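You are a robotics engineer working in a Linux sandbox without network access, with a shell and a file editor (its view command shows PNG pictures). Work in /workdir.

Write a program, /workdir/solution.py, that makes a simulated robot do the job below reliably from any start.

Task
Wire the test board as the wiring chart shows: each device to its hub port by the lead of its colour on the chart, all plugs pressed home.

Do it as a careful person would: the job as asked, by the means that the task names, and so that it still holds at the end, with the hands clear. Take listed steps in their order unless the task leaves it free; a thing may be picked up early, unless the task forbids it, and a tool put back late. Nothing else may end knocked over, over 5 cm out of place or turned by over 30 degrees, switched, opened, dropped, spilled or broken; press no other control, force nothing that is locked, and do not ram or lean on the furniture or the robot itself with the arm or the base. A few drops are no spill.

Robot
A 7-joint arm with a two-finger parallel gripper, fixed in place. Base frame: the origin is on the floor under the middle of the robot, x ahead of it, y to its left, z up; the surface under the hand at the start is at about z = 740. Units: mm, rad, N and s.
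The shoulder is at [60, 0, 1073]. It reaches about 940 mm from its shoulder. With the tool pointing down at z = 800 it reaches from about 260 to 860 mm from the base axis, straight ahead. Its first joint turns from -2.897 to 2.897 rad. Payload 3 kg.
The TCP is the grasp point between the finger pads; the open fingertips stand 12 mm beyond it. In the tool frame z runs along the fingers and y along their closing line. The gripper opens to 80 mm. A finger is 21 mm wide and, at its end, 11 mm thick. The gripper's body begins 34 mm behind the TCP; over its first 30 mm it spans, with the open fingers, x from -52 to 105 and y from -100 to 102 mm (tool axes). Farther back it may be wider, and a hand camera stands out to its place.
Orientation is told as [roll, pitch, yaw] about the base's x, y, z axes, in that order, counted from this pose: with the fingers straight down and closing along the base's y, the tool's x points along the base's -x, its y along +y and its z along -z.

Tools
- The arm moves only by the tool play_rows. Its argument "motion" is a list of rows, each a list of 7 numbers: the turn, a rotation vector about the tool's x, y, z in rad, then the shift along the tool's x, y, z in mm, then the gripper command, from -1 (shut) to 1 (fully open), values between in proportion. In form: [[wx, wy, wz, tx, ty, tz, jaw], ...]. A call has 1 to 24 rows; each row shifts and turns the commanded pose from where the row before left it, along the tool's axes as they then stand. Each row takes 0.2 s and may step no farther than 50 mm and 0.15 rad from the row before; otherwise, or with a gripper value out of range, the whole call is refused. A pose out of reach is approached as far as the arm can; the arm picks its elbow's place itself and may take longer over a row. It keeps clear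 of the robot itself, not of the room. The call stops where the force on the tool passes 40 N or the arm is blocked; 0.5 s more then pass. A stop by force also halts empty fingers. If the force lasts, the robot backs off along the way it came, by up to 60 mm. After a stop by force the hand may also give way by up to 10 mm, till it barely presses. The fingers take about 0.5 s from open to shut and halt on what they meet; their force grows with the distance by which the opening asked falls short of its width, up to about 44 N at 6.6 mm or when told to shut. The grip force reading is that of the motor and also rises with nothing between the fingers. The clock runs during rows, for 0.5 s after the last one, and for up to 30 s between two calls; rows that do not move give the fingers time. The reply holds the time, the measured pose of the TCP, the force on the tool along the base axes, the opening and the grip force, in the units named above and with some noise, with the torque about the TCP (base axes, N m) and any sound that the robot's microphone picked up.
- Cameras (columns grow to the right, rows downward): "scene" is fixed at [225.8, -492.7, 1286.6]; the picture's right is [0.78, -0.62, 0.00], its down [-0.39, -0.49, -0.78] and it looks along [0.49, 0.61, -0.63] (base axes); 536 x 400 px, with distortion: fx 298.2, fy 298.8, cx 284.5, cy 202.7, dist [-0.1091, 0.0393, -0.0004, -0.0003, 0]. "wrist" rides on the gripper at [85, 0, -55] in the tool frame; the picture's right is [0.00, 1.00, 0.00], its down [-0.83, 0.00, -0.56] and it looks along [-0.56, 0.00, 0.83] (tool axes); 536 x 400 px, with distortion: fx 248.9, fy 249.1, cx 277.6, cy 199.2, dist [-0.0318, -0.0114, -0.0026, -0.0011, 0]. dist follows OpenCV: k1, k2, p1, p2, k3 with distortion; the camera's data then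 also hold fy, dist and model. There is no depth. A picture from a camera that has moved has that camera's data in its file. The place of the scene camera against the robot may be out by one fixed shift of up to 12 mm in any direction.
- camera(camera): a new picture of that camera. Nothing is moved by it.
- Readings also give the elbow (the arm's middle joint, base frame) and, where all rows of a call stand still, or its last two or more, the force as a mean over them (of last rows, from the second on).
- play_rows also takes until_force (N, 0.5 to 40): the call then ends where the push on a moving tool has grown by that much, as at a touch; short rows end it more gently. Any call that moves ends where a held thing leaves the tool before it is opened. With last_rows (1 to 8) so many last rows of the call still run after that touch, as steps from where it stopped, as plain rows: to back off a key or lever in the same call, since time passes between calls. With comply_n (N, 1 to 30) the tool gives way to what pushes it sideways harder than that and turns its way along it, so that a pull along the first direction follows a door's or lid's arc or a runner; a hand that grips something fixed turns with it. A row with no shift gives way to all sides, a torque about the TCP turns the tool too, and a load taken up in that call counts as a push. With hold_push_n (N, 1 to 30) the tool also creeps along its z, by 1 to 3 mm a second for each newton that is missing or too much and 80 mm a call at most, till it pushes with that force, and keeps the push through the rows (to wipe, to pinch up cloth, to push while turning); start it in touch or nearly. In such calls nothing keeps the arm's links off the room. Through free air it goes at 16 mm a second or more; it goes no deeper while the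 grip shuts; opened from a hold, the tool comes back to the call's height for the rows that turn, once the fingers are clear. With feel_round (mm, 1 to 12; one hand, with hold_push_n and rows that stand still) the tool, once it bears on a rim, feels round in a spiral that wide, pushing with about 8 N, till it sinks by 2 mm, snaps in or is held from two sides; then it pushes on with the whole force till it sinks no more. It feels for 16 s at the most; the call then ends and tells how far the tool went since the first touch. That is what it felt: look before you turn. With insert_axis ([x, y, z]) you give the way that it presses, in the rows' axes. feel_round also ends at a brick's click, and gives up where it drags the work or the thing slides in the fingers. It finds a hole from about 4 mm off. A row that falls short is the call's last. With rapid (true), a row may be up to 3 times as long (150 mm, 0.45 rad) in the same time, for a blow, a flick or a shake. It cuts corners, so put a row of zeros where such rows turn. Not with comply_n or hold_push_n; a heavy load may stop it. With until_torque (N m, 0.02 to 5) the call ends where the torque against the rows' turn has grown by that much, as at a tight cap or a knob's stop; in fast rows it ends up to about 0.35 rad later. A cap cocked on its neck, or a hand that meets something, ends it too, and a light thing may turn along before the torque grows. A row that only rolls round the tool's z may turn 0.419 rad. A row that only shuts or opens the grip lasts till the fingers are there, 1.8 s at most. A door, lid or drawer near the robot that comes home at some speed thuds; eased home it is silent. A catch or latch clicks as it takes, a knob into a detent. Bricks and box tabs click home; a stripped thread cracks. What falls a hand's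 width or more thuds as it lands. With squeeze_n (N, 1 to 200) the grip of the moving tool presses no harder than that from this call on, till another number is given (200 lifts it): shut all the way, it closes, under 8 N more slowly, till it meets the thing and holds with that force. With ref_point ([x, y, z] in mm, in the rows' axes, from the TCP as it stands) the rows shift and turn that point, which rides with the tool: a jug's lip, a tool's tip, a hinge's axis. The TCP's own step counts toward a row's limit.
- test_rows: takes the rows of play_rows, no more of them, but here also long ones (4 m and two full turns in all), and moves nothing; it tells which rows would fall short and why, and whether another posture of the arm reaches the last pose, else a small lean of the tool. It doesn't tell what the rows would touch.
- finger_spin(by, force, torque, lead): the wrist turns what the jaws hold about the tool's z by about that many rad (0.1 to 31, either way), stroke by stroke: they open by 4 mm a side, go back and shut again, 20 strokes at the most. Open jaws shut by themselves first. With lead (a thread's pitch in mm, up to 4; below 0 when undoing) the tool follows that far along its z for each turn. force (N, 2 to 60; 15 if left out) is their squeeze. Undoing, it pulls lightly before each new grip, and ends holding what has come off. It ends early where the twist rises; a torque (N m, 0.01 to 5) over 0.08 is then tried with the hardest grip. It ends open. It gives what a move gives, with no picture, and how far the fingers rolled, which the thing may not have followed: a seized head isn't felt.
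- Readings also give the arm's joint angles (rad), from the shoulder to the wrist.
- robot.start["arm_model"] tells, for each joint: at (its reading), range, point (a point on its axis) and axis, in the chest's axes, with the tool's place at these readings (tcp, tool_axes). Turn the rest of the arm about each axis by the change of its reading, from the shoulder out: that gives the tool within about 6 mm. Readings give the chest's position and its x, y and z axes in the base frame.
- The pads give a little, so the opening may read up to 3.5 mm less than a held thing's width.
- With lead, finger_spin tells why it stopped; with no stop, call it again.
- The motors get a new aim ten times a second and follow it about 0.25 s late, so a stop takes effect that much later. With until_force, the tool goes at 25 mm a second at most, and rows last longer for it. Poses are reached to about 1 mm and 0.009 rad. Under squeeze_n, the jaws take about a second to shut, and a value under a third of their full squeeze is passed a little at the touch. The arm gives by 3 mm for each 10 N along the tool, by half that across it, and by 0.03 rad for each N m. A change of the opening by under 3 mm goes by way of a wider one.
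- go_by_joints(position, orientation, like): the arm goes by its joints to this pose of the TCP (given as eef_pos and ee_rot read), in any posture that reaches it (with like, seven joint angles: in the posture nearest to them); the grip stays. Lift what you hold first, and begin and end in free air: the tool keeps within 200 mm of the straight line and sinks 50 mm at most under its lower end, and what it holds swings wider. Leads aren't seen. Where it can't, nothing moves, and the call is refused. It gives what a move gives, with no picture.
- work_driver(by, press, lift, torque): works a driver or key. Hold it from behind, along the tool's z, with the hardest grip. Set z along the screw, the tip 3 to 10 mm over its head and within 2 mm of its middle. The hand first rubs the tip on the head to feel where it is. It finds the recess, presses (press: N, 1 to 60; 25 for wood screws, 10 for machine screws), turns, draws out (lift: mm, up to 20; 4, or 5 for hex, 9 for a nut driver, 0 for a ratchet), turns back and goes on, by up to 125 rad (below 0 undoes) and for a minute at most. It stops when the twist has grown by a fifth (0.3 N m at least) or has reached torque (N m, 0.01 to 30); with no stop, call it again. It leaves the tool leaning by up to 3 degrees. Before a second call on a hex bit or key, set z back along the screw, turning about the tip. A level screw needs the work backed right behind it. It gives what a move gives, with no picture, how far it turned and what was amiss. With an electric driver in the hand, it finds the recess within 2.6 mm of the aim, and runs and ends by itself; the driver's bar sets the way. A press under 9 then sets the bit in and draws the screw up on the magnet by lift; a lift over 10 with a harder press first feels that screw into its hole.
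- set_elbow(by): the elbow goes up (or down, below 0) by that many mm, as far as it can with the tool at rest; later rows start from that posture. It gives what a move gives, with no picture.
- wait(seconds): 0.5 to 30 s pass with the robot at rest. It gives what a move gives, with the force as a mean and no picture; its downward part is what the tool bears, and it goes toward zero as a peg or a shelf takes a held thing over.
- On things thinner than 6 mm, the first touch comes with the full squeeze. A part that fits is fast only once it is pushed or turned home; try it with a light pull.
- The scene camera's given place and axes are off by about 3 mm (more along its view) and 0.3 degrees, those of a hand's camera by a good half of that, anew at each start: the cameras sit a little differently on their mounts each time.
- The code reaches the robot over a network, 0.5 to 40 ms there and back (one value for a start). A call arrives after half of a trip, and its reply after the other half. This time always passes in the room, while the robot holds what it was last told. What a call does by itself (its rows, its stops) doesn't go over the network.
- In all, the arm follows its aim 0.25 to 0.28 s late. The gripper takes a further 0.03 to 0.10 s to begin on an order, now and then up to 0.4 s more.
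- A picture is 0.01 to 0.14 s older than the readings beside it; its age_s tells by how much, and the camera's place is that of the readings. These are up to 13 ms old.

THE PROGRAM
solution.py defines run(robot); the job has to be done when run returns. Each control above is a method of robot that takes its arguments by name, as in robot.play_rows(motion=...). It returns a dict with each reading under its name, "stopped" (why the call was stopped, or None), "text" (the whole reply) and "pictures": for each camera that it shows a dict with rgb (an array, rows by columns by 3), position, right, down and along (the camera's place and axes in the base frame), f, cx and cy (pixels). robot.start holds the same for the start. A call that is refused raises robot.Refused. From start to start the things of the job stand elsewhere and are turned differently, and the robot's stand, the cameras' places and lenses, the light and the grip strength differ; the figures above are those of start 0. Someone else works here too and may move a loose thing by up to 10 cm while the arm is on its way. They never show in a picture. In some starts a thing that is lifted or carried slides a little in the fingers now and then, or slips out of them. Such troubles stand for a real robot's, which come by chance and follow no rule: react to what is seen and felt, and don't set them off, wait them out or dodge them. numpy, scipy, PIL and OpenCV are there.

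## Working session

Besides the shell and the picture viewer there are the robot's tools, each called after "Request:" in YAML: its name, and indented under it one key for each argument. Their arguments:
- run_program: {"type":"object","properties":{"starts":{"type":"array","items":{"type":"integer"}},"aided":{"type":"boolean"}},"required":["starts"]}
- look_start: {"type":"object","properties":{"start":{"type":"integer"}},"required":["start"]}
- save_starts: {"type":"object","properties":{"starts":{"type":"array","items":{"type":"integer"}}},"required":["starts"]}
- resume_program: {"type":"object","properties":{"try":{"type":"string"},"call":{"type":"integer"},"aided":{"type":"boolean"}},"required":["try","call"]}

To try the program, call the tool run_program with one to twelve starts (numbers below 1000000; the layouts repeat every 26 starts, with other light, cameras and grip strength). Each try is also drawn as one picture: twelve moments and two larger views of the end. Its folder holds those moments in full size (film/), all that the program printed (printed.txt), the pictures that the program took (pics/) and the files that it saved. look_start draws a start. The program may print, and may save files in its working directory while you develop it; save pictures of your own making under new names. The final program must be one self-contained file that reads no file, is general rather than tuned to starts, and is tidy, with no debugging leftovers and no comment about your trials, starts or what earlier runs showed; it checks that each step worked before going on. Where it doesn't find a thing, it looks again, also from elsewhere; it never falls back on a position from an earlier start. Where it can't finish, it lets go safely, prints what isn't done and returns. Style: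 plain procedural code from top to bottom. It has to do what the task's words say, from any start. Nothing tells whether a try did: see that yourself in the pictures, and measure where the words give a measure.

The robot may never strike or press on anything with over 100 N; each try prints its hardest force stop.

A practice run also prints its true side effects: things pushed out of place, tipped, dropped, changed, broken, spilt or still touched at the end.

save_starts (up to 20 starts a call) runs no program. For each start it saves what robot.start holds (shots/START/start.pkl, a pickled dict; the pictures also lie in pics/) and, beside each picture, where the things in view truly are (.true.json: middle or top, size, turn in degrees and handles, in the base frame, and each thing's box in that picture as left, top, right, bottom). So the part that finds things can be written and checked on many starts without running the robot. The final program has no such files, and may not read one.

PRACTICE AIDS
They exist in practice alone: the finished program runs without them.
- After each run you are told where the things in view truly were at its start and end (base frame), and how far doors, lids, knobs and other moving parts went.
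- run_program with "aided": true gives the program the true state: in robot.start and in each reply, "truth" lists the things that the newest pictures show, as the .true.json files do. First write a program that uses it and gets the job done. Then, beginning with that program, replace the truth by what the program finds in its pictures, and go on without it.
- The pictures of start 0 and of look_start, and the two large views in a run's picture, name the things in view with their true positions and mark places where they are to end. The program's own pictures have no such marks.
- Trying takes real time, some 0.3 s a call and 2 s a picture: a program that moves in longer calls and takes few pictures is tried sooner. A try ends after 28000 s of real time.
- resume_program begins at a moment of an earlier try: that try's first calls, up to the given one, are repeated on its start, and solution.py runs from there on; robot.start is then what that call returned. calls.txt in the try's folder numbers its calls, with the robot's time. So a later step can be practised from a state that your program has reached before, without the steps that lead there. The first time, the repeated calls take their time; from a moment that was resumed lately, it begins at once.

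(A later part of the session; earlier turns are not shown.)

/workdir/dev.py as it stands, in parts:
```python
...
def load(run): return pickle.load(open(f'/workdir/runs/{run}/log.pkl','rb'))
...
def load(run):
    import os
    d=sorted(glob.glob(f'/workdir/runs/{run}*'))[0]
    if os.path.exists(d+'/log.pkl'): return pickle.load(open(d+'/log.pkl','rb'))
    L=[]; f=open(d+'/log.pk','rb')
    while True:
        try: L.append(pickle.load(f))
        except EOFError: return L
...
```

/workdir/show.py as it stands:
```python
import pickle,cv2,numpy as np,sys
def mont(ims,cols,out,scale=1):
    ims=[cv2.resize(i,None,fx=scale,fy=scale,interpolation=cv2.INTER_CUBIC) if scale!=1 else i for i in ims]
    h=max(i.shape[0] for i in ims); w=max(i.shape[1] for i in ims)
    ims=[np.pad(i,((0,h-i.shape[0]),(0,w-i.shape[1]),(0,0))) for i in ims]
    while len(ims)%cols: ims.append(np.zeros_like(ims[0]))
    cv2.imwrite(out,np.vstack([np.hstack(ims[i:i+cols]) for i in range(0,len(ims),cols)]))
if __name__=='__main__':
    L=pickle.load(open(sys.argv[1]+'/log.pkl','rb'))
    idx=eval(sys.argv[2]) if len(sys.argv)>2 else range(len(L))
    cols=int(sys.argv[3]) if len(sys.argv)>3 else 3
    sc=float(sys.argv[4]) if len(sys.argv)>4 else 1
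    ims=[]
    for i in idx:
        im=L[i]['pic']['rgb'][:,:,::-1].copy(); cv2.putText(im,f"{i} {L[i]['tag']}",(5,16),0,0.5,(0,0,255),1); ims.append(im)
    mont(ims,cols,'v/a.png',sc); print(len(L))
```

```bash
cd /workdir && cat src/h_job.py
```

```text
# ---------------------------------------------------------------- handling

def holding():
    return 10.0 < state["opening"] < 16.5


def close_in(robot, views, plug, grip):
    """Looks at the plug again from close by and goes to just over it; gives the plug and the hand's pose, or None."""
    set_jaws(robot, grip["opening"])
    if not move(robot, route(grip["tcp"] + 65 * UP, grip["tool"], TRAVEL_HEIGHT)):
        return None
    close = look(robot)
    fitted = refine_plug([close] if plug["flat"] else [close, *views], plug, plug["flat"], spread=1.5)
    say("  close", plug_score([close], plug["colour"], fitted["middle"][None], fitted["axis"][None])[0], fitted["middle"] - plug["middle"], angle(fitted["axis"], plug["axis"]), truth_of(fitted))
    if plug_score([close], plug["colour"], fitted["middle"][None], fitted["axis"][None])[0] < 0.62:
        return None
    turn = Rotation.from_rotvec(UP * np.cross(plug["axis"], fitted["axis"])[2]).as_matrix()
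    tcp, tool = fitted["middle"] + turn @ (grip["tcp"] - plug["middle"]), turn @ grip["tool"]
    if move(robot, [(tcp + 14 * UP, tool)], step=25, until_force=12) and settle(robot, tcp + 14 * UP, tool):
        return fitted, tcp, tool
    return None


def take(robot, plug, tcp, tool, depth):
    """Goes down and grips the plug; gives its pose in the tool's axes, or None."""
    move(robot, [(tcp, tool)], step=4, until_force=10)
    if abs(state["tcp"][2] - tcp[2]) > 3.5 + max(depth - 5, 0):
        return None
    settle(robot, tcp, tool)
    set_jaws(robot, 0)
    say("  gripped", state["opening"], state["tcp"] - tcp)
    if not holding():
        return None
    middle = state["tool"].T @ (plug["middle"] - state["tcp"]) * (1, 0, 1)
    return [middle, unit(state["tool"].T @ plug["axis"] * (1, 0, 1))]


def drag(robot, tcp, tool, way):
    """Sets the shut fingertips down and draws them that far toward the camera's side under a light push."""
    move(robot, [(tcp, tool)], step=3, until_force=5)
    say("  drag", state["tcp"] - tcp)
    if state["tcp"][2] - tcp[2] < 8:
        rows = rows_through([(state["tcp"] + way * heading(azimuth(tool[:, 0])), tool)], 3.5, 0.1)
        note(robot.play_rows(motion=rows, hold_push_n=4, insert_axis=(tool.T @ -UP).tolist()))
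    move(robot, [(state["tcp"] + 40 * UP, tool)], step=10)


def let_go(robot, way):
    """Opens the fingers a little and draws the hand away."""
    set_jaws(robot, max(state["opening"] + 12, 26))
    move(robot, [(state["tcp"] + way, state["tool"])], step=20)


def lay_down(robot, held, spots):
    """Lays the held plug flat on the first of the spots that the arm reaches, or else sets it down before the board."""
    middle, axis = held
    pitch = np.degrees(np.arctan2(axis[2], axis[0]))
    backward = abs(pitch) > 90
    lean = np.clip((pitch + 180 * backward + 180) % 360 - 180, -26, 52)
    u, v, h = to_board(state["tcp"])
    height = max(h + 10, 50) if v < -50 else CARRY_HEIGHT + 20
    move(robot, [(at_height(state["tcp"], max(h, 36)), state["tool"])], step=15)
    yaw, present_lean, _ = tool_angles(state["tcp"], state["tool"])
    places = [(spot, tool_axes(bearing + 180 * (not backward), lean)) for spot, bearing in spots]
    places += [(from_board(0.8 * u, -170, 0), tool_axes(yaw, max(present_lean, least))) for least in (0, -25, -35)]
    for spot, tool in places:
        lowest = min((hand_points(26)[0] @ tool[2]).min(), *(tool[2] @ (middle + s * axis) - 7.4 for s in (-14, 18)))
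        tcp = at_height(spot - tool @ middle, 1 - lowest)
        poses = route(tcp + 12 * UP, tool, height)
        if suits_arm(tcp, tool) and reachable(robot, poses):
            state["spots used"].append(spot)
            say("  lay", to_board(spot), azimuth(tool @ axis) - state["yaw"] + 90, lean, len(spots))
            if move(robot, poses, step=25):
                move(robot, [(tcp, tool)], step=4, until_force=6)
            break
    let_go(robot, 70 * UP)


def check_grip(robot, held):
    """Looks at how the plug sits in the fingers; tells whether it can be plugged in like that."""
    if not holding():
        return False
    slide, clarity = held_slide(look(robot), *held)
    held[0] = held[0] + np.clip(slide, -4, 4) * held[1]
    say("  held", held[0], 90 - angle(held[1], UP), slide, clarity, truth_held())
    return clarity > 0.3 and abs(slide) < 4.5 and (np.array([10.5, 0, 12]) - held[0]) @ held[1] < 15.3


def upright_pose(held, tip, turn=0):
    """The hand's pose, reaching in from the front, that holds the plug upright with its tip there."""
    tool = tool_axes(state["yaw"] + turn, -angle(held[1], UP))
    return tip - tool @ (held[0] + PLUG_TIP * held[1]), tool


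def rock_in(robot, held, swing):
    """Pushes the held plug down and rocks it to and fro by that many rad."""
    rows = [[0, swing / 6 * sign, 0, 0, 0, 0, -1] for sign in [1] * 6 + [-1] * 12 + [1] * 6]
    return note(robot.play_rows(motion=rows, hold_push_n=18, insert_axis=(state["tool"].T @ -UP).tolist(),
                                ref_point=(held[0] + 22 * held[1]).tolist()))


def press_home(robot, held, hole):
    """Feels for the hole and presses; a plug that jams is rocked under the push. Tells whether it went in, and snapped."""
    reply = note(robot.play_rows(motion=[[0, 0, 0, 0, 0, 0, -1]] * 24, hold_push_n=18, feel_round=7,
                                 insert_axis=(state["tool"].T @ -UP).tolist()))
    tip = state["tcp"] + state["tool"] @ (held[0] + PLUG_TIP * held[1]) - hole
    say("  pressed", "snap" in reply["text"], tip @ board_axes(state["yaw"]).T)
    entered = holding() and np.hypot(*tip[:2]) < 3.5 and -11 < tip[2] < -4
    if entered and "snap" not in reply["text"]:
        reply = rock_in(robot, held, 0.12)
        say("  rocked", "snap" in reply["text"], to_board(state["tcp"] + state["tool"] @ (held[0] + PLUG_TIP * held[1])) - to_board(hole))
    return entered, "snap" in reply["text"]


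def leave_socket(robot, socket, colour):
    """Lets go of the plug in the socket and backs away; tells whether it is seen to sit home."""
    let_go(robot, -70 * state["tool"][:, 2])
    state["dbg"] = []
    rise = seated_plug([look(robot)], socket, colour)
    say("  SEATED" if rise is not None and rise < HOME else "DOUBT", socket, *state["dbg"])
    yaw = tool_angles(state["tcp"], state["tool"])[0]
    move(robot, [(state["tcp"] - 70 * heading(state["yaw"]) + 25 * UP, tool_axes(yaw, -25))])
    return rise is not None and rise < HOME


def press_again(robot, socket, colour):
    """Grips the plug that stands in the socket and pushes it home; tells whether there was one, and whether it sits home."""
    axis = heading(0, GRIP_PITCH)
    held = -grip_places(np.zeros(3), axis, np.eye(3), -4.5, 6.7), axis
    tcp, tool = upright_pose(held, from_board(*SOCKETS[socket], SEATED - PLUG_TIP + 1.5))
    behind = tcp - 60 * tool[:, 2]
    set_jaws(robot, 32)
    if not move(robot, route(behind - 35 * heading(state["yaw"]), tool, 130) + [(behind, tool)]):
        return True, False
    if move(robot, [(tcp, tool)], step=10, until_force=10) and settle(robot, tcp, tool):
        set_jaws(robot, 0)
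    there = state["opening"] > 10
    say("AGAIN", robot.n, socket, state["opening"])
    if holding():
        rock_in(robot, held, 0.05)
    return there, leave_socket(robot, socket, colour)


def plug_in(robot, held, socket):
    """Carries the held plug to the socket and presses it home; tells whether it snapped in."""
    hole, front = from_board(*SOCKETS[socket], BOX_TOP), -heading(state["yaw"])
    move(robot, [(state["tcp"] + 15 * UP, state["tool"])], step=15)
    if not (move(robot, way_up(CARRY_HEIGHT), step=25) and holding()):
        return False
    for turn in (0, 15, -15, 28, -28):
        poses = route(*upright_pose(held, hole + 70 * front + 25 * UP, turn), CARRY_HEIGHT)
        if reachable(robot, poses + [upright_pose(held, hole - 10 * UP, turn)]):
            break
    else:
        return False
    if not (move(robot, poses, step=30) and holding()):
        return False
    for _ in SWEEPS:
        if not (move(robot, [upright_pose(held, hole + 14 * UP, turn)], step=20) and check_grip(robot, held)):
            return False
        sweep = SWEEPS[state["presses"].count(socket) % len(SWEEPS)]
        state["presses"].append(socket)
        poses = [upright_pose(held, hole + np.array(offset) @ board_axes(state["yaw"]), turn) for offset in sweep]
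        if not (move(robot, poses, step=6) and settle(robot, *poses[-1]) and holding()):
            return False
        entered, snapped = press_home(robot, held, hole)
        if snapped:
            return True
        move(robot, [(state["tcp"] + 22 * UP, state["tool"])], step=4)
        if not entered:
            return False
    return False


# ---------------------------------------------------------------- the job

def loose_plugs(views, board, wiring):
    places = [from_board(*SOCKETS[socket], SEATED) for socket in state["seated"]]
    plugs = []
    for colour in COLOURS:
        wanted = sum(wiring[socket] == colour for socket in wiring if socket not in state["seated"])
        found = [plug for plug in (find_plugs(views, colour) if wanted else [])
                 if plug["score"] > 0.7 and all(np.linalg.norm(plug["middle"] - place) > 15 for place in places)
                 and to_board(plug["middle"])[2] > on_map(board, plug["middle"][None, None]).item() - 1]
        plugs += found[:wanted]
    return plugs


def choose(robot, maps, plugs, wiring):
    """The plug to take next, with its grip: first those beside the board, then a lead that is begun; last one under another."""
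    options = []
    for plug in plugs:
        colour = plug["colour"]
        others = {other["colour"] for other in plugs} - {colour}
        buried = sum(lies_over(maps["cables"][c], maps["cables"][colour])
                     > max(0.35, lies_over(maps["cables"][colour], maps["cables"][c])) for c in others)
        cost, _, _, span = plan_socket(plugs, plug, wiring)
        grips = sorted(plan_grips(maps, plugs, plug) + plan_drags(maps, plugs, plug), key=lambda grip: grip["cost"])
        say("  plug", colour, to_board(plug["middle"]), int(azimuth(plug["axis"]) - state["yaw"] + 90), "flat" if plug["flat"] else int(angle(plug["axis"], -UP)), plug["score"], "buried", buried, *plan_socket(plugs, plug, wiring)[:2], [(int(g["cost"]), g["direct"]) for g in grips[:1]])
        beside = beside_board(plug["middle"])
        extra = (40 * buried - 300 if beside or span == TOW_SPAN else 120 * buried + cost) + 200 * max(0.85 - plug["score"], 0)
        for grip in grips[:4] + [grip for grip in grips[4:] if not grip["direct"]][:12:3]:
            if span == TETHER_SPAN:
                grip["cost"] -= 150
            elif grip["direct"] and (beside or span == TOW_SPAN):
                grip.update(cost=grip["cost"] + 50, direct=False)
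            options.append((grip["cost"] + extra, plug, grip))
    for _, plug, grip in sorted(options, key=lambda option: option[0]):
        if reachable(robot, route(grip["tcp"], grip["tool"], TRAVEL_HEIGHT)):
            return plug, grip
    return None, None


def work_on(robot, views, maps, plugs, plug, grip, wiring):
    """Plugs that plug in, or lays it where it can be gripped for that."""
    _, socket, anchor, span = plan_socket(plugs, plug, wiring)
    say("TAKE", robot.n, plug["colour"], to_board(plug["middle"]), "->", socket if grip["direct"] else "aside", int(grip["cost"]), grip["opening"], grip.get("depth", grip.get("way")), tool_angles(grip["tcp"], grip["tool"]) - (state["yaw"], 0, 0))
    state["tried"].append((plug["colour"], plug["middle"], grip["tool"]))
    aim = close_in(robot, views, plug, grip)
    if aim and "way" in grip:
        drag(robot, *aim[1:], grip["way"])
        return
    held = aim and take(robot, *aim, grip["depth"])
    if held is None:
        say("MISS", robot.n, state["opening"], state["tcp"] - grip["tcp"])
        let_go(robot, 30 * UP)
    elif grip["direct"] and plug_in(robot, held, socket):
        state["seated"].add(socket)
        state["doubt"] |= not leave_socket(robot, socket, plug["colour"])
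    elif state["opening"] > 2:
        lay_down(robot, held, plan_spots(maps, plugs, plug, socket, anchor, span))
    else:
        say("LOST", robot.n)
        let_go(robot, 30 * UP)


def inspect(robot, wiring):
    """Looks over the seated plugs, presses the doubtful ones and strikes off those that are out; gives those still in doubt."""
    pressed = set()
    for _ in range(3):
        state["doubt"] = False
        views = [look_from(robot, *place, height=130) for place in in_turn(SOCKET_VIEWS)]
        doubtful = set()
        for socket in sorted(state["seated"]):
            state["dbg"] = []
            rise = seated_plug(views, socket, wiring[socket])
            say("  inspect", socket, *state["dbg"])
            if rise is None or rise > HOME:
                doubtful.add(socket)
        if doubtful <= pressed:
            break
        for socket in sorted(doubtful, key=SOCKETS.get):
            there, home = press_again(robot, socket, wiring[socket])
            if not there:
                state["seated"].remove(socket)
            if not there or home:
                doubtful.remove(socket)
            pressed.add(socket)
    return doubtful


def wire_up(robot, wiring):
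    """Works plug by plug, looking over the table anew each time; gives the sockets that aren't known to be done."""
    places, doubtful = SURVEY_VIEWS, set()
    for _ in range(40):
        if state["doubt"] or len(state["seated"]) == len(wiring):
            doubtful = inspect(robot, wiring)
            if len(state["seated"]) == len(wiring):
                break
        views = [look_from(robot, *place) for place in in_turn(places)]
        board = map_board(state["seated"])
        plugs = loose_plugs(views, board, wiring)
        maps = map_table(views, board, plugs)
        say("SURVEY", robot.n, len(LOG) - 2, int(robot.clock))
        plug, grip = choose(robot, maps, plugs, wiring)
        if plug is not None:
            work_on(robot, views, maps, plugs, plug, grip, wiring)
        elif places != SURVEY_VIEWS:
            break
        places = SURVEY_VIEWS + SEARCH_VIEWS * (plug is None)
    return doubtful | (set(wiring) - state["seated"])


def run(robot):
    state.update({"jaw": 1.0, "camera error": np.zeros(6), "seated": set(), "doubt": False, "tried": [],
                  "presses": [], "spots used": []})
    note(robot.start)
    views = find_board(robot)
    if views is None:
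        print("Not done: the test board was not found.")
        return
    learn_colours(views)
    wiring = read_chart(robot, views)
    if wiring is None:
        print("Not done: the wiring chart could not be read.")
        return
    left = wire_up(robot, wiring)
    unwind(robot)
    print("Not done: no plug is known to sit home in " + ", ".join(sorted(left)) if left else "The board is wired.")
```

```bash
cd /workdir && cat src/d_board.py src/e_plug.py src/f_hand.py
```

```text
# ---------------------------------------------------------------- board and chart

def match_hub(view, table):
    """Looks for the hub's row of four ports; gives the score, the board's origin and its yaw."""
    u, v = grid((-88, 89, 2), (16, -29, -2))
    template = np.zeros(u.shape, np.float32)
    for port in (-69, -23, 23, 69):
        r = np.hypot(u - port, v)
        template[r < 9.5] = 1.0
        template[r < 5.5] = 0.35
        template[(abs(u - port) < 5) & (abs(v + 22) < 8)] = 0.6
    template = cv2.GaussianBlur(template, (0, 0), 0.9)
    along = view["axes"][2]
    middle = view["position"] + along * (table + BOX_TOP - view["position"][2]) / along[2]
    x, y = grid((-500, 501, 2), (500, -501, -2))
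    plan = sample(view["grey"], project(view, middle + np.stack([x, y, 0 * x], -1)))
    best = (-1.0, None, None)
    for yaw in azimuth(middle) + np.arange(-75, 76, 2.5):
        turned = cv2.warpAffine(plan, cv2.getRotationMatrix2D((250, 250), 90 - yaw, 1), (501, 501))
        _, score, _, (i, j) = cv2.minMaxLoc(correlate(turned, template))
        if score > best[0]:
            best = (score, middle + np.array([2 * i - 412, 484 - 2 * j, -BOX_TOP]) @ board_axes(yaw), yaw)
    return best


def spot_socket(view, name, reach):
    """The pixel where concentric rings lie near the socket's expected place, or None."""
    u0, v0 = SOCKETS[name]
    u, v = grid((-reach - 11, reach + 11.1, 0.5), (-reach - 11, reach + 11.1, 0.5))
    pixels = project(view, from_board(u0 + u, v0 + v, BOX_TOP))
    if sample(view["open"], pixels).min() < 0.5:
        return None
    patch = sample(view["grey"], pixels)
    patch -= patch.mean()
    radius = np.hypot(*grid((-11, 11.1, 0.5), (-11, 11.1, 0.5)))
    weight = ((radius < 11) / np.maximum(radius, 3)).astype(np.float32)
    weight /= weight.sum()
    mean, square = (cv2.matchTemplate(a, weight, cv2.TM_CCORR) for a in (patch, patch * patch))
    between = -mean * mean
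    for ring in range(11):
        band = weight * (radius.astype(int) == ring)
        between += cv2.matchTemplate(patch, band, cv2.TM_CCORR) ** 2 / band.sum()
    roundness = cv2.GaussianBlur(between / (square - mean * mean + 20), (0, 0), 0.7)
    _, score, _, (i, j) = cv2.minMaxLoc(roundness)
    return pixels[j + 22, i + 22] if score > 0.6 else None


def corrected(view, error):
    """The view with the camera's mounting error (shift and turn in the tool's axes) taken out."""
    turn = Rotation.from_rotvec(view["tool"] @ error[3:]).as_matrix()
    return dict(view, position=view["position"] + view["tool"] @ error[:3], axes=view["axes"] @ turn.T)


def fit_board(views):
    """Fits the board's place and the camera's mounting error to the sockets; tells whether they agree."""
    error = np.zeros(6)
    for reach in (10, 4):
        seen = [(view, name, spot_socket(corrected(view, error), name, reach)) for view in views for name in SOCKETS]
        seen = [s for s in seen if s[2] is not None]
        if len(seen) < 12:
            return False

        def misses(x):
            off = [project(corrected(view, x[4:]), x[:3] + np.array([*SOCKETS[name], BOX_TOP]) @ board_axes(x[3]))
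                   - pixel for view, name, pixel in seen]
            return np.r_[np.ravel(off) / 0.4, x[4:7] / 2.0, x[7:] / 0.003]

        fit = least_squares(misses, np.r_[state["origin"], state["yaw"], error], loss="soft_l1",
                            x_scale=[1, 1, 1, 0.2, 1, 1, 1, 0.003, 0.003, 0.003])
        state["origin"], state["yaw"], error = fit.x[:3], fit.x[3], fit.x[4:]
    state["camera error"] = error
    state["dbg"] = (len(seen), fit.fun[:-6] * 0.4, seen)
    return np.median(abs(fit.fun[:-6])) < 2


def find_board(robot):
    """Sweeps the table for the board, then measures it from several sides; gives those views, or None."""
    table = TABLE_HEIGHT
    bearings = sorted(range(-135, 136, 45), key=lambda bearing: abs(bearing - azimuth(state["tcp"]) - 10))
    move(robot, [(np.r_[state["tcp"][:2], table + 360], state["tool"])])
    for reach, bearing in itertools.product((520, 400), bearings):
        arc = np.linspace(azimuth(state["tcp"]), bearing, 5)[1:]
        move(robot, [(reach * heading(a) + (table + 360) * UP, tool_axes(a, 5)) for a in arc])
        score, origin, yaw = match_hub(look(robot), table)
        if score > 0.5:
            state["origin"], state["yaw"] = origin, yaw
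            views = [look_from(robot, 0, -170, 300, 5)]
            score, state["origin"], state["yaw"] = match_hub(views[0], table)
            if score > 0.5 and np.linalg.norm(state["origin"] - origin) < 15:
                views += [look_from(robot, *place) for place in BOARD_VIEWS]
                if fit_board(views):
                    return [corrected(view, state["camera error"]) for view in views]
    return None


def chart_pixels(view, chart, across, up):
    """Pixels of points on the chart, which leans back by 30 degrees from its foot at (u, v, yaw)."""
    axes = board_axes(state["yaw"] + chart[2])
    foot = from_board(chart[0], chart[1], 0)
    return project(view, foot + across[..., None] * axes[0] + up[..., None] * (0.5 * axes[1] + 0.866 * UP))


def find_chart(view):
    """The chart's foot (u, v, yaw) and the score of its match."""
    across, up = grid((-196, 197, 4), (236, 11, -4))
    template = np.zeros(across.shape, np.float32)
    for row in CHART_ROWS:
        template[(abs(up - row + 10) < 5) & (abs(across + 17) < 108)] = 0.4
        template[(abs(up - row) < 20) & (abs(across - 141) < 50)] = 0.3
        template[(abs(up - row) < 20) & (abs(across + 151) < 25)] = 1.0
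    ink = cv2.GaussianBlur(255 - view["rgb"].min(2).astype(np.float32), (0, 0), 1.2)
    ink[view["open"] == 0] = np.median(ink)
    across, up = grid((-396, 397, 4), (236, 11, -4))
    best = (-1.0, None)
    for v, yaw in itertools.product(range(40, 300, 6), range(-36, 37, 3)):
        strip = sample(ink, chart_pixels(view, (0, v, yaw), across, up), float(np.median(ink[::8, ::8])))
        _, score, _, (i, _) = cv2.minMaxLoc(correlate(strip, template))
        if score > best[0]:
            shift = (4 * i - 200) * heading(yaw)
            best = (score, (shift[0], v + shift[1], yaw))
    return best


def read_chart(robot, views):
    """The lead's colour for each socket: a row's line gives the lead, its tag's colour the device."""
    def tint(view, pixels):
        rgb = sample(view["rgb"], pixels).reshape(-1, 3) * state["balance"] + 8
        rgb = np.median(rgb[rgb[:, 1] >= np.median(rgb[:, 1])], 0)
        return np.log([rgb[0] / rgb[1], rgb[2] / rgb[1], rgb[1]])

    def pair_up(seen, known):
        costs = sorted((np.linalg.norm(seen - known[list(order)], axis=1).sum(), order)
                       for order in itertools.permutations(range(4)))
        return costs[0][1], costs[1][0] - costs[0][0]

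    boxes = np.array([tint(views[0], project(views[0], from_board(*grid((u - 22, u + 23, 2), (-16, 8, 2)), BOX_TOP)))
                      for u, _ in map(SOCKETS.get, DEVICES)])
    for place in ((0, -170, 250, -36), (-70, -150, 200, -40), (70, -150, 300, -30)):
        view = look_from(robot, *place)
        score, chart = find_chart(view)
        lines = np.array([tint(view, chart_pixels(view, chart, *grid((-110, 80, 3), (row - 12, row - 7, 1))))
                          for row in CHART_ROWS])
        tags = np.array([tint(view, chart_pixels(view, chart, *grid((98, 185, 3), (row - 15, row + 16, 3))))
                         for row in CHART_ROWS])
        leads, lead_margin = pair_up(lines[:, :2], np.array([(0.7, -0.1), (0.12, -0.4), (-0.35, 0.35), (0, 0)]))
        devices, device_margin = pair_up(tags - tags.mean(0) * UP, boxes - boxes.mean(0) * UP)
        state["dbg"] = (score, chart, lines, tags, boxes, lead_margin, device_margin)
        if score > 0.5 and lead_margin > 0.2 and device_margin > 0.05:
            state["chart"] = chart
            return {socket: COLOURS[leads[i]] for i in range(4) for socket in (f"port {i + 1}", DEVICES[devices[i]])}
    return None


# ---------------------------------------------------------------- seeing plugs

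def ramp(x, zero, one):
    return np.clip((x - zero) / (one - zero), 0, 1)


def shades(view):
    """Maps from 0 to 1 of how much each pixel looks like a lead's colour, the table or metal."""
    if "shades" not in view:
        rgb = cv2.GaussianBlur(view["rgb"].astype(np.float32), (0, 0), 0.8) * state["balance"] + 8
        r, b = np.log(rgb[..., 0] / rgb[..., 1]), np.log(rgb[..., 2] / rgb[..., 1])
        green = state["table tint"]
        like_table = ((r * green[0] + b * green[1]) / (green @ green), abs(r * green[1] - b * green[0]) / np.hypot(*green))
        table = ramp(like_table[0], 0.3, 0.6) * ramp(like_table[1], 0.16, 0.1)
        usual = np.median(rgb[..., 1][table >= np.quantile(table, 0.97)])
        lit, weight = (cv2.GaussianBlur(a, (0, 0), 7) for a in (table * rgb[..., 1], table))
        nearby = np.minimum((lit + 0.03 * usual) / (weight + 0.03), usual)
        plate = project(view, from_board(*grid((-271, 272, 20.8), (-49.5, 68, 19.4)), 6)).clip(-300, 900).reshape(-1, 2)
        light = rgb[..., 1] / cv2.fillConvexPoly(nearby, cv2.convexHull(plate.astype(np.int32)), 1.07 * float(usual))
        red = ramp(r + 0.4 * np.minimum(b, 0), 0.18, 0.36)
        grey = ramp(np.hypot(r, b), 0.2, 0.1) * (1 - table)
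        view["shades"] = {"red": red, "yellow": ramp(b, -0.13, -0.23) * ramp(r, -0.06, 0.02) * (1 - red),
                          "blue": ramp(b - r, 0.2, 0.36) * ramp(b, 0.04, 0.14), "white": grey * ramp(light, 0.92, 1.22),
                          "table": table, "metal": grey * ramp(light, 0.35, 0.6)}
        view["tones"] = cv2.GaussianBlur(np.sqrt(view["rgb"].astype(np.float32) + 8), (0, 0), 0.6)
    return view["shades"]


def plug_pixels(view, middles, axes, marks):
    """Pixels of marks (along the plug, sideways, toward the camera) on each of many plug poses."""
    side = unit(np.cross(axes, view["position"] - middles))
    return project(view, middles[:, None] + marks @ np.stack([axes, side, np.cross(side, axes)], 1))


def marks_at(along, sideways, radius=0.0):
    return np.array([(s, t, np.sqrt(max(radius ** 2 - t ** 2, 0))) for s in along for t in sideways])


PATCHES = (marks_at((-12, -8, -4, 0, 3), (-4.2, 0, 4.2), 6.9),  # coloured body
           marks_at((-18, -22, -26, -31), (0,)),              # neck and cable
           marks_at((8.5, 13), (-4.2, 0, 4.2), 7.4),          # metal ring
           marks_at((-10, -4, 2, 10), (-10.5, 10.5)),         # beside the body
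           marks_at((-22, -27), (-7, 7)),                     # beside the neck
           np.vstack([marks_at((22,), (-6.5, 6.5)), marks_at((31, 35), (0,))]))   # beyond the ring


def colour_score(view, colour, middles, axes):
    """How well the colours around each plug pose are those of a plug (0 where it is out of sight)."""
    maps = shades(view)
    pixels = plug_pixels(view, middles, axes, np.vstack(PATCHES))
    cuts = np.cumsum([len(p) for p in PATCHES])[:-1]
    body, neck, ring, flank, shoulder, beyond = (p.mean(1) for p in np.split(sample(maps[colour], pixels), cuts, 1))
    metal = sample(maps["metal"], pixels[:, cuts[1]:cuts[2]]).mean(1)
    if colour != "white":
        metal = (metal + 1 - ring) / 2
    parts = (body, body, 0.2 + 0.8 * neck, metal, 1 - 0.8 * flank, 1 - 0.7 * shoulder, 1 - 0.7 * beyond)
    return np.prod(np.maximum(parts, 0.01), 0) ** (1 / 3) * (sample(view["open"], pixels[:, :cuts[2]]).mean(1) > 0.9)


def plug_outline():
    """Points on a plug's edges in runs of four, with the direction across each edge."""
    points, normals = [], []
    for (s0, r0), (s1, r1) in (((18, 2.8), (23, 2.8)), ((6.5, 7.4), (15, 7.4)), ((-3.5, 6.9), (4, 6.9)),
                               ((-13, 6.9), (-5.5, 6.9)), ((-17.5, 4.1), (-14.7, 6.2)), ((-25, 3.1), (-19, 3.4))):
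        for sign, share in itertools.product((-1, 1), np.linspace(0, 1, 4)):
            points.append((s0 + share * (s1 - s0), sign * (r0 + share * (r1 - r0)), 0))
            normals.append(unit(np.array([r0 - r1, sign * (s1 - s0), 0])))
    for a in np.radians(np.linspace(-40, 40, 4)):
        points.append((23.2 + 2.8 * np.cos(a), 2.8 * np.sin(a), 0))
        normals.append((np.cos(a), np.sin(a), 0))
    near, far = np.linspace(-62, 62, 20), np.r_[np.linspace(112, 148, 4), np.linspace(212, 248, 4)]
    for s, arc in ((5.5, near), (16, near[[0, 1, 2, 4, 5, 8, 11, 14, 15, 17, 18, 19]]), (16, far)):
        for a in np.radians(arc):
            points.append((s, PLUG_RADIUS * np.sin(a), PLUG_RADIUS * np.cos(a)))
            normals.append((1, 0, 0))
    return np.array(points), np.array(normals)


OUTLINE = plug_outline()


def edge_score(view, middles, axes, width=0.8):
    """How much contrast lies across the edges of each plug pose, from 0 to 1."""
    shades(view)
    points, normals = OUTLINE
    step = width * np.linalg.norm(view["position"] - middles.mean(0)) / view["f"] * normals
    inner, outer = (sample(view["tones"], plug_pixels(view, middles, axes, points + k * step)) for k in (-1, 1))
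    contrast = np.linalg.norm((outer - inner).reshape(len(middles), -1, 4, 3).mean(2), axis=2)
    return (contrast / (contrast + 2.5 * width)).mean(1)


def plug_score(views, colour, middles, axes, edges=True):
    """The mean score in the two views that show each pose best."""
    scores = np.array([colour_score(view, colour, middles, axes) for view in views])
    if edges:
        scores = scores * (0.5 + np.array([edge_score(view, middles, axes) for view in views]))
    return np.sort(scores, 0)[-2:].mean(0)


def refine_plug(views, plug, flat, spread=3.0):
    """Fits a plug's pose to the views, either lying flat on the table or free in space."""
    def poses(x):
        height = np.full(len(x), PLUG_RADIUS) if flat else np.maximum(x[:, 3], PLUG_RADIUS)
        return from_board(x[:, 0], x[:, 1], height), heading(x[:, 2], 0 if flat else x[:, 4])

    u, v, h = to_board(plug["middle"])
    start = [u, v, azimuth(plug["axis"]), h, 90 - angle(plug["axis"], UP)][:3 if flat else 5]
    best, score = climb(lambda x: plug_score(views, plug["colour"], *poses(x)), start,
                        (spread * np.array([1, 1, 3, 1.3, 4]))[:len(start)], rounds=6 if flat else 9, batch=96)
    middle, axis = poses(best[None])
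    return dict(plug, middle=middle[0], axis=axis[0], flat=flat, score=score)


def plug_guesses(views, colour):
    """Rough poses along the sight lines to patches of the colour that are as thick as a plug."""
    heights = np.array([7.4, 14, 22, 30, 38, 45, 55, 66, 80])
    axes = heading(*grid((0, 360, 18), (-60, 31, 30))).reshape(-1, 3)
    ahead = 1 if colour == "white" else 5
    guesses = []
    for view in views:
        mask = ((shades(view)[colour] > 0.5) & (view["open"] > 0)).astype(np.uint8)
        depth = cv2.GaussianBlur(cv2.distanceTransform(mask, cv2.DIST_L2, 5), (0, 0), 1.0)
        for row, column in np.argwhere((depth > 1.8) & (depth == cv2.dilate(depth, np.ones((9, 9))))):
            line = sight_line(view, (column, row))
            reach = (state["origin"][2] + heights - view["position"][2]) / min(line[2], -0.2)
            places = view["position"] + reach[:, None] * line
            u, v, _ = to_board(places[2])
            radius = depth[row, column] * reach[2] * (line @ view["axes"][2]) / view["f"]
            if abs(u) < 480 and -420 < v < 110 and 3.2 < radius < 10:
                alone = colour_score(view, colour, places[2] + ahead * axes, axes)
                if alone.max() > 0.55:
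                    likely = np.tile(axes[np.argsort(-alone)[:16]], (len(places), 1))
                    middles = np.repeat(places, 16, 0) + ahead * likely
                    scores = plug_score(views, colour, middles, likely, edges=False)
                    best = np.argmax(scores)
                    guesses.append({"colour": colour, "middle": middles[best], "axis": likely[best], "score": scores[best]})
    return sorted(guesses, key=lambda plug: -plug["score"])


def find_plugs(views, colour):
    """Plugs of that colour, the surest first."""
    tried, found = [], []
    for guess in plug_guesses(views, colour):
        if guess["score"] < 0.5 or len(tried) == 5:
            break
        if all(np.linalg.norm(guess["middle"] - other) > 14 for other in tried):
            tried.append(guess["middle"])
            fits = []
            for sign in (1, -1) if colour == "white" else (1,):
                free = refine_plug(views, dict(guess, axis=sign * guess["axis"]), flat=False)
                flat = refine_plug(views, free, flat=True, spread=1.5)
                fits.append(flat if flat["score"] > free["score"] - 0.03 else free)
            found.append(max(fits, key=lambda plug: plug["score"]))
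    found.sort(key=lambda plug: -plug["score"])
    return [plug for i, plug in enumerate(found)
            if all(np.linalg.norm(plug["middle"] - better["middle"]) > 13 for better in found[:i])]


def learn_colours(views):
    """Takes the white balance from the board's grey plate and the table's tint from the ground before it."""
    def median_colour(u, v, h):
        seen = []
        for view in views:
            pixels = project(view, from_board(u, v, h))
            seen.append(sample(view["rgb"], pixels)[sample(view["open"], pixels) > 0.9].astype(np.float32) + 4)
        seen = np.vstack(seen)
        return np.median(seen / seen[:, 1:2], 0)

    state["balance"] = 1 / median_colour(*grid((-250, 250, 4), (-47, -41, 2)), 6)
    table = median_colour(*grid((-220, 220, 5), (-220, -70, 5)), 0) * state["balance"]
    state["table tint"] = np.log(table[[0, 2]]).astype(np.float32)


def held_slide(view, middle, axis):
    """How far the plug between the fingers is seen to have slid along its axis, and how clearly it is seen."""
    slide, across, side = np.array(list(itertools.product(np.arange(-10, 10.1, 0.4), (-2, 0, 2), (-0.4, 0, 0.4, 0.8)))).T
    middles = middle + np.stack([slide, across, side], 1) @ np.array([axis, np.cross(axis, (0, 1, 0)), (0, 1, 0)])
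    scores = edge_score(view, view["tcp"] + middles @ view["tool"].T, np.tile(view["tool"] @ axis, (len(slide), 1)), 1.0)
    best = np.argmax(scores - 0.004 * abs(slide))
    return slide[best], scores[best]


def seated_plug(views, socket, colour):
    """How far a plug of that colour stands proud of its seat, by the end of its body; None if none is seen."""
    rises = np.arange(-4, 12.1, 0.1)
    middles, axes = from_board(*SOCKETS[socket], SEATED + rises), np.tile(-UP, (len(rises), 1))
    body_end = marks_at((5.8 if colour == "white" else 4.1,), (-3, -1.5, 0, 1.5, 3), 7.1)
    weights = {"red": (1, -0.5, -0.5), "yellow": (0.6, 0.4, -1), "blue": (-1, 0, 1), "white": (0.33, 0.33, 0.33)}[colour]
    found = []
    for view in views:
        pixels = plug_pixels(view, middles, axes, body_end)
        if np.linalg.norm(view["position"] - middles[0]) > 260 or sample(view["open"], pixels).min() < 0.5:
            continue
        rgb = sample(view["rgb"].astype(np.float32), pixels).mean(1) * state["balance"] + 8
        profile = cv2.GaussianBlur((rgb if colour == "white" else np.log(rgb)) @ np.array(weights)[:, None], (0, 0), 5)[:, 0]
        steps = (profile[20:] - profile[:-20]) / max(np.quantile(profile, 0.9), 0.2)
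        pose = middles[[10 + np.argmax(steps)]], axes[:1]
        body = plug_pixels(view, *pose, PATCHES[0])
        grey = sample(view["grey"], body)
        likeness = 1.2 - 10 * grey.std() / grey.mean() if colour == "white" else sample(shades(view)[colour], body).mean()
        state["dbg"] += [(rises[10 + np.argmax(steps)], steps.max(), likeness, edge_score(view, *pose)[0])]
        if steps.max() > 0.15 and likeness > 0.6 and edge_score(view, *pose)[0] > 0.24:
            found.append(rises[10 + np.argmax(steps)])
    return min((rise for rise in found if rise > -1.5), default=None)
```

```bash
cd /workdir && cat hook.py brief.sh lg.sh sh.py res.py dev.py; ls runs | tail -12; sh brief.sh 024_start4 200
```

```text
# ======== development hooks
import pickle, time
LOG=[]; _look=look; _move=move
def say(*a):
    open('log.txt','a').write(' '.join(np.array2string(x,precision=1,suppress_small=True,separator=',').replace(' ','') if isinstance(x,np.ndarray) else f'{x:.2f}' if isinstance(x,(float,np.floating)) else str([round(float(y),2) for y in x]) if isinstance(x,tuple) else str(x) for x in a)+'\n')
class Spy:
    def __init__(s,r): s.r=r; s.start=r.start; s.Refused=r.Refused; s.n=0; s.truth=None; s.clock=0
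    def __getattr__(s,k):
        f=getattr(s.r,k)
        def g(**kw):
            r=f(**kw); s.n+=1
            if k=='camera': s.truth=r.get('truth'); s.pic=r['pictures'][kw['camera']]
            s.clock=r.get('clock',s.clock); s.q=r.get('joint angles',s.__dict__.get('q'))
            ex=[l for l in r['text'].split('\n') if l.startswith(('heard','stopped','the tool went')) or 'short' in l]
            if (ex or r['stopped']) and k!='test_rows': say('   #',s.n,k,ex or r['stopped'],r.get('ft_force'),r.get('joint angles') if r['stopped'] and 'sank' not in r['text'] else '')
            if k=='test_rows': open('tests.txt','a').write(f'#{s.n} {r["text"]}\n')
            return r
        return g
def look(robot):
    import sys
    v=_look(robot); f=sys._getframe(1); tag=f.f_code.co_name
    if tag=='look_from': tag=f.f_back.f_code.co_name; tag=f.f_back.f_back.f_code.co_name if tag.startswith('<') else tag
    v['i']=len(LOG)
    LOG.append(dict(tag=f'{tag} #{robot.n}',cam='wrist',pic=robot.pic,p=state['tcp'],R=state['tool'],truth=robot.truth,opening=state['opening'],state={k:(x.copy() if hasattr(x,'copy') else x) for k,x in state.items() if k!='dbg'}))
    with open('log.pk','ab') as fh: pickle.dump(LOG[-1],fh)
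    return v
def truth_of(plug):
    c=[p for p in ROBOT.truth or [] if p['name']==plug['colour']+' plug']
    if not c: return ''
    p=min(c,key=lambda p:np.linalg.norm(plug['middle']-p['centre'])); return 'err'+str((plug['middle']-p['centre']).round(1).tolist())+f" tilt{p['tilt']}"
def truth_held():
    c=[p for p in ROBOT.truth or [] if 'plug' in p['name'] and np.linalg.norm(state['tcp']-p['centre'])<25]
    if not c: return ''
    return 'true'+str((state['tool'].T@(c[0]['centre']-state['tcp'])).round(1).tolist())+f" tilt{c[0]['tilt']} lean{tool_angles(state['tcp'],state['tool'])[1]:.0f}"
_run=run
def run(robot):
    global ROBOT
    ROBOT=Spy(robot); _run(ROBOT)
def rounds(robot,wiring,n):
    for _ in range(n):
        views = [look_from(robot, *place) for place in in_turn(SURVEY_VIEWS)]
        board = map_board(state["seated"]); plugs = loose_plugs(views, board, wiring); maps = map_table(views, board, plugs)
        plug, grip = choose(robot, maps, plugs, wiring)
        if plug is not None: work_on(robot, views, maps, plugs, plug, grip, wiring)
for d in runs/$1; do echo "== $d"; sh lg.sh ${d#runs/} | grep -vE "^  (plug|close|gripped|held|pressed True|SEATED|inspect|lay|drag)|^SURVEY|heard: snap', sank|out of reach|row [34]: TOUCH" | awk '/^   off/{n++; if(n>3) next} {print}' | sed 's/ 32 6.70//; s/,7.4\]/]/; s/\.\([],]\)/\1/g; s/\(\.[0-9]\)\([],]\)/\2/g; s/play_rows //; s/TAKE //; s/ -> / /' | cut -c1-110 | head -${2:-70}; done
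sed 's/np.True_/T/g;s/np.False_/F/g;s/np.float64//g' runs/$1/log.txt | sed "s/'stopped in row \([0-9]*\): it sank.*/sank \1/; s/the tool went since the first touch/went/; s/the force on the tool changed by as much as was asked; the commanded pose now lies on the row's line, as far along as the tool got/TOUCH/; s/; the commanded pose is now the measured one//"
import sys,re
from dev import *
L=load(sys.argv[1]); sel=sys.argv[2]
idx=eval(sel) if sel[0] in '[r' and re.match(r'\[|range',sel) else [i for i,l in enumerate(L) if re.search(sel,l['tag'])][slice(*eval(sys.argv[4])) if len(sys.argv)>4 else slice(None)]
cols=int(sys.argv[3]) if len(sys.argv)>3 else 3
ims=[]
for i in idx:
    im=L[i]['pic']['rgb'][:,:,::-1].copy(); cv2.putText(im,f"{i} {L[i]['tag']}",(5,18),0,0.6,(0,0,255),2); ims.append(im)
mont(ims,cols,'v/a.png',min(1,3/cols)); print(len(L),len(ims))
# python3 res.py RUN CALL [doubt] -> solution.py that goes on from that call
import sys,os
from dev import *
L=load(sys.argv[1]); call=int(sys.argv[2])
past=[l for l in L if int(l['tag'].split('#')[1])<=call]; s=dict(past[-1]['state']); state.update(s)
if 'seated' not in s:
    s['seated']={k for k in SOCKETS for l in past for p in l['truth'] if 'plug' in p['name'] and np.linalg.norm(to_board(np.array(p['centre']))-(*SOCKETS[k],52))<4}
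s['doubt']=False; s.setdefault('tried',[]); s.setdefault('presses',[]); code=sys.argv[3] if len(sys.argv)>3 else 'print(wire_up(robot,wiring))'
os.system('sh mk.sh')
open('solution.py','a').write(f'''
def _run(robot):
    state.update(pickle.loads({pickle.dumps(s)!r})); note(robot.start); robot.n={call}
    state['jaw']=state['opening']/40-1
    wiring={{'port 1':'white','VALVE':'white','port 2':'red','STOP':'red','port 3':'yellow','GATE':'yellow','port 4':'blue','LAMP':'blue'}}
    {code}
''')
print(s['seated'])
import pickle,glob,re,time,numpy as np,cv2
from show import mont
for f in sorted(glob.glob('/workdir/src/*.py')): exec(compile(open(f).read(),f,'exec'))
def load(run): return pickle.load(open(f'/workdir/runs/{run}/log.pkl','rb'))
def rawview(l):
    p=l['pic']; v=dict(p); v['axes']=np.array([p['right'],p['down'],p['along']]); v['position']=np.array(p['position'],float); v['tool']=l['R']; v['tcp']=l['p']
    v['grey']=p['rgb'].astype(np.float32).mean(2)
    m=np.ones(v['grey'].shape,np.float32); m[262:,:195]=0; m[262:,350:]=0; m[380:]=0; v['open']=m
    return v
def true_plugs(truths):
    out={}
    for tr in truths:
        for p in tr or []:
            if p['name'].endswith(' plug'):
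                out[p['name'],tuple(np.round(np.array(p['centre'])/4))]=p
    return list(out.values())
def compare(found,T,col):
    res=[]
    for f in found:
        c=[p for p in T if p['name']==col+' plug']
        p=min(c,key=lambda p:np.linalg.norm(f['middle']-p['centre']),default=None)
        e=np.linalg.norm(f['middle']-p['centre']) if p else 99
        if e<12:
            da=(azimuth(f['axis'])-p['yaw']+90+90)%180-90
            res.append(f"{f['score']:.2f}{'F' if f['flat'] else 'T'}(e{e:.1f} a{da:.0f} t{angle(f['axis'],-UP):.0f}/{p['tilt']} d{azimuth(f['axis'])-state['yaw']+90:.0f})")
        else: res.append(f"FALSE {f['score']:.2f} {np.round(to_board(f['middle'])).astype(int).tolist()}")
    return ' '.join(res)
def load(run):
    import os
    d=sorted(glob.glob(f'/workdir/runs/{run}*'))[0]
    if os.path.exists(d+'/log.pkl'): return pickle.load(open(d+'/log.pkl','rb'))
    L=[]; f=open(d+'/log.pk','rb')
    while True:
        try: L.append(pickle.load(f))
        except EOFError: return L
def view_of(l,restore=True):
    if restore: state.update(l['state'])
    v=rawview(l); column,row=grid((536,),(400,))
    v['open']=((row<v['cy']+62)|((abs(column-v['cx'])<1.15*l['opening']-4)&(row<v['cy']+175))).astype(np.float32)
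    return corrected(v,state['camera error'])
022_start4
022_start6
022_start7
023_start1
024_start10
024_start11
024_start12
024_start3
024_start4
024_start5
024_start8
024_start9
== runs/024_start4
   off 21 [-5,-2,-2] 0.00 [0.742, 0.161, 0.131, 2.293, -0.846, 0.093, 0.904]
36 yellow [277,-104] aside 42 [91,0,0]
66 yellow [-129,-110] aside 59 0 65 [9,-28,0]
89 yellow [224,-245] port 3 2 [77,48,0]
126 yellow [-107,-163] GATE -140 21 6.70 [-44,44,0]
163 yellow [-128,-215,10] GATE -147 [9,52,0]
203 blue [-279,-132] aside 43 [67,-12,-0]
231 red [116,-176] port 2 45 [91,48,3]
263 blue [-203,-90] aside 57 [213,48,0]
292 red [-273,-180] STOP -140 21 6.70 [-49,44,-0]
   off 294 [-0,1,-7] 0.00 [0.274, 1.365, 1.178, 1.751, -0.559, 0.958, 1.581]
333 white [225,-192] VALVE 2 [94,48,0]
   off 359 [-1,-5,-3] 0.00 [-0.374, 0.962, 1.48, 1.77, -0.855, 1.597, 0.518]
369 white [-125,-186] port 1 -145 [-45,48,-0]
407 blue [-242,-244] port 4 1 [69,48,0]
```

```bash
cd /workdir && sh lg.sh 024_start4 | tail -28; python3 -c "
from dev import *
L=load('024_start4')
for i,l in enumerate(L[-22:]): print(len(L)-22+i,l['tag'])
"
```

```text
   off 359 [-1.3,-5.3,-3.6] 0.00 [-0.374, 0.962, 1.48, 1.77, -0.855, 1.597, 0.518]
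SURVEY 368 59 549
  plug blue [-242.1,-243.9,7.4] -20 flat 0.98 buried 0 0.66 port 4 [(1, T)]
  plug blue [44.9,-276.3,7.4] 4 flat 0.97 buried 0 26.17 LAMP [(2, T)]
  plug white [-125.,-186.6,7.4] 224 flat 0.94 buried 0 0.00 port 1 [(4, T)]
TAKE 369 white [-125.,-186.6,7.4] -> port 1 -145 32 6.70 [-45.7,48.,-0.]
  close 0.92 [0.1,-0.2,0.] 0.30 err[-0.6, 0.6, -0.1] tilt90
  gripped 13.10 [0.5,1.6,0.3]
  held [-3.7,-0.,10.] 47.90 0.00 0.43 true[-3.4, -0.3, 9.8] tilt1 lean-42
   # 392 play_rows ['went: [-0.3, -0.3, -6.6]', 'heard: snap', sank 14
  pressed True [0.5,0.3,-9.8]
  SEATED port 1 [0.7, 0.32, 0.97, 0.29]
SURVEY 406 65 599
  plug blue [45.3,-278.8,7.4] -1 flat 1.08 buried 0 26.10 LAMP [(1, T)]
  plug blue [-242.1,-244.3,7.4] -20 flat 0.97 buried 0 0.04 port 4 [(1, T)]
TAKE 407 blue [-242.1,-244.3,7.4] -> port 4 1 32 6.70 [69.,48.,0.]
  close 0.95 [0.2,-0.9,0.] 1.89 err[-0.0, 0.1, -0.1] tilt90
  gripped 13.20 [-0.,0.4,-0.2]
  held [-3.1,0.,9.9] 48.19 0.40 0.52 true[-3.5, -0.1, 10.0] tilt1 lean-42
   # 430 play_rows ['went: [-0.3, -0.4, -6.8]', 'heard: snap', sank 15
  pressed True [0.7,-0.1,-10.2]
  SEATED port 4 [0.4, 0.67, 1.0, 0.4]
SURVEY 444 71 646
   # 448 play_rows ['out of reach, approached as far as the arm can: row 4 (row 4: the arm is stretched; short by 12.0 mm and 0.017 rad)'] [-0.3, -0.2, 0.2] 
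   off 448 [-12.8,2.9,27.3] 0.01 [0.981, 1.293, 0.873, 0.419, -0.639, 1.894, 0.534]
   # 452 play_rows ['out of reach, approached as far as the arm can: row 1 (row 1: the arm is stretched; short by 24.0 mm and 0.0 rad)'] [0.3, 0.5, 0.0] 
   off 452 [20.9,104.4,-89.5] 0.13 [0.972, 1.23, 0.602, 0.55, -0.386, 1.784, 0.506]
SURVEY 470 79 673
59 wire_up #365
60 wire_up #368
61 close_in #373
62 check_grip #387
63 leave_socket #396
64 wire_up #400
65 wire_up #403
66 wire_up #406
67 close_in #411
68 check_grip #425
69 leave_socket #434
70 wire_up #438
71 wire_up #441
72 wire_up #444
73 wire_up #447
74 wire_up #451
75 wire_up #455
76 wire_up #458
77 wire_up #461
78 wire_up #464
79 wire_up #467
80 wire_up #470
```

```bash
cd /workdir && sh brief.sh 024_start10 200
```

```text
== runs/024_start10
35 yellow [-132,-79] aside 61 0 65 [-0,-14,0]
56 red [297,-46] aside 58 0 65 [12,-28,0]
79 red [299,-110] aside 46 [73,0,0]
107 red [287,-208] port 2 17 [72,44,-2]
143 red [-90,-170] aside -95 [-50,-26,-0]
171 red [-80,-187] STOP -145 [-65,48,-0]
206 yellow [197,-96] aside 47 [68,-26,-0]
233 yellow [215,-214] aside 40 [54,0,0]
260 yellow [311,-234] aside 41 [67,0,0]
287 yellow [316,-197] aside 42 [77,0,0]
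314 yellow [314,-235] aside 69 [-114,0,0]
345 yellow [258,-242] aside 42 [101,0,0]
371 yellow [314,-148] aside 42 [-66,0,0]
399 yellow [268,-203] aside 42 [110,0,0]
425 yellow [314,-197] aside 69 [-108,0,0]
451 yellow [316,-236] aside 96 [65,18,0]
480 yellow [255,-244] aside 68 [-77,0,0]
508 yellow [316,-149] aside 68 [110,0,0]
537 yellow [-24,-87] aside 96 0 65 [-29,-28,0]
558 white [112,-247] VALVE 2 [81,48,0]
598 blue [232,-158] LAMP 2 [89,48,0]
638 yellow [-22,-88] aside 89 0 65 [-9,-28,-0]
660 blue [-93,-129] aside -87 [115,32,0]
688 white [-13,-215] port 1 -130 [-80,44,2]
728 blue [46,-179] port 4 -145 [-84,48,0]
768 yellow [-23,-148] GATE 14 [-82,48,0]
   off 806 [-7,6,2] 0.00 [0.421, 1.147, -0.171, 0.435, 0.051, 1.785, -0.445]
   off 807 [-8,5,1] 0.00 [0.422, 1.136, -0.171, 0.457, 0.049, 1.777, -0.447]
   off 810 [27,-154,69] 0.13 [0.422, 1.145, -0.169, 0.442, 0.049, 1.784, -0.442]
```

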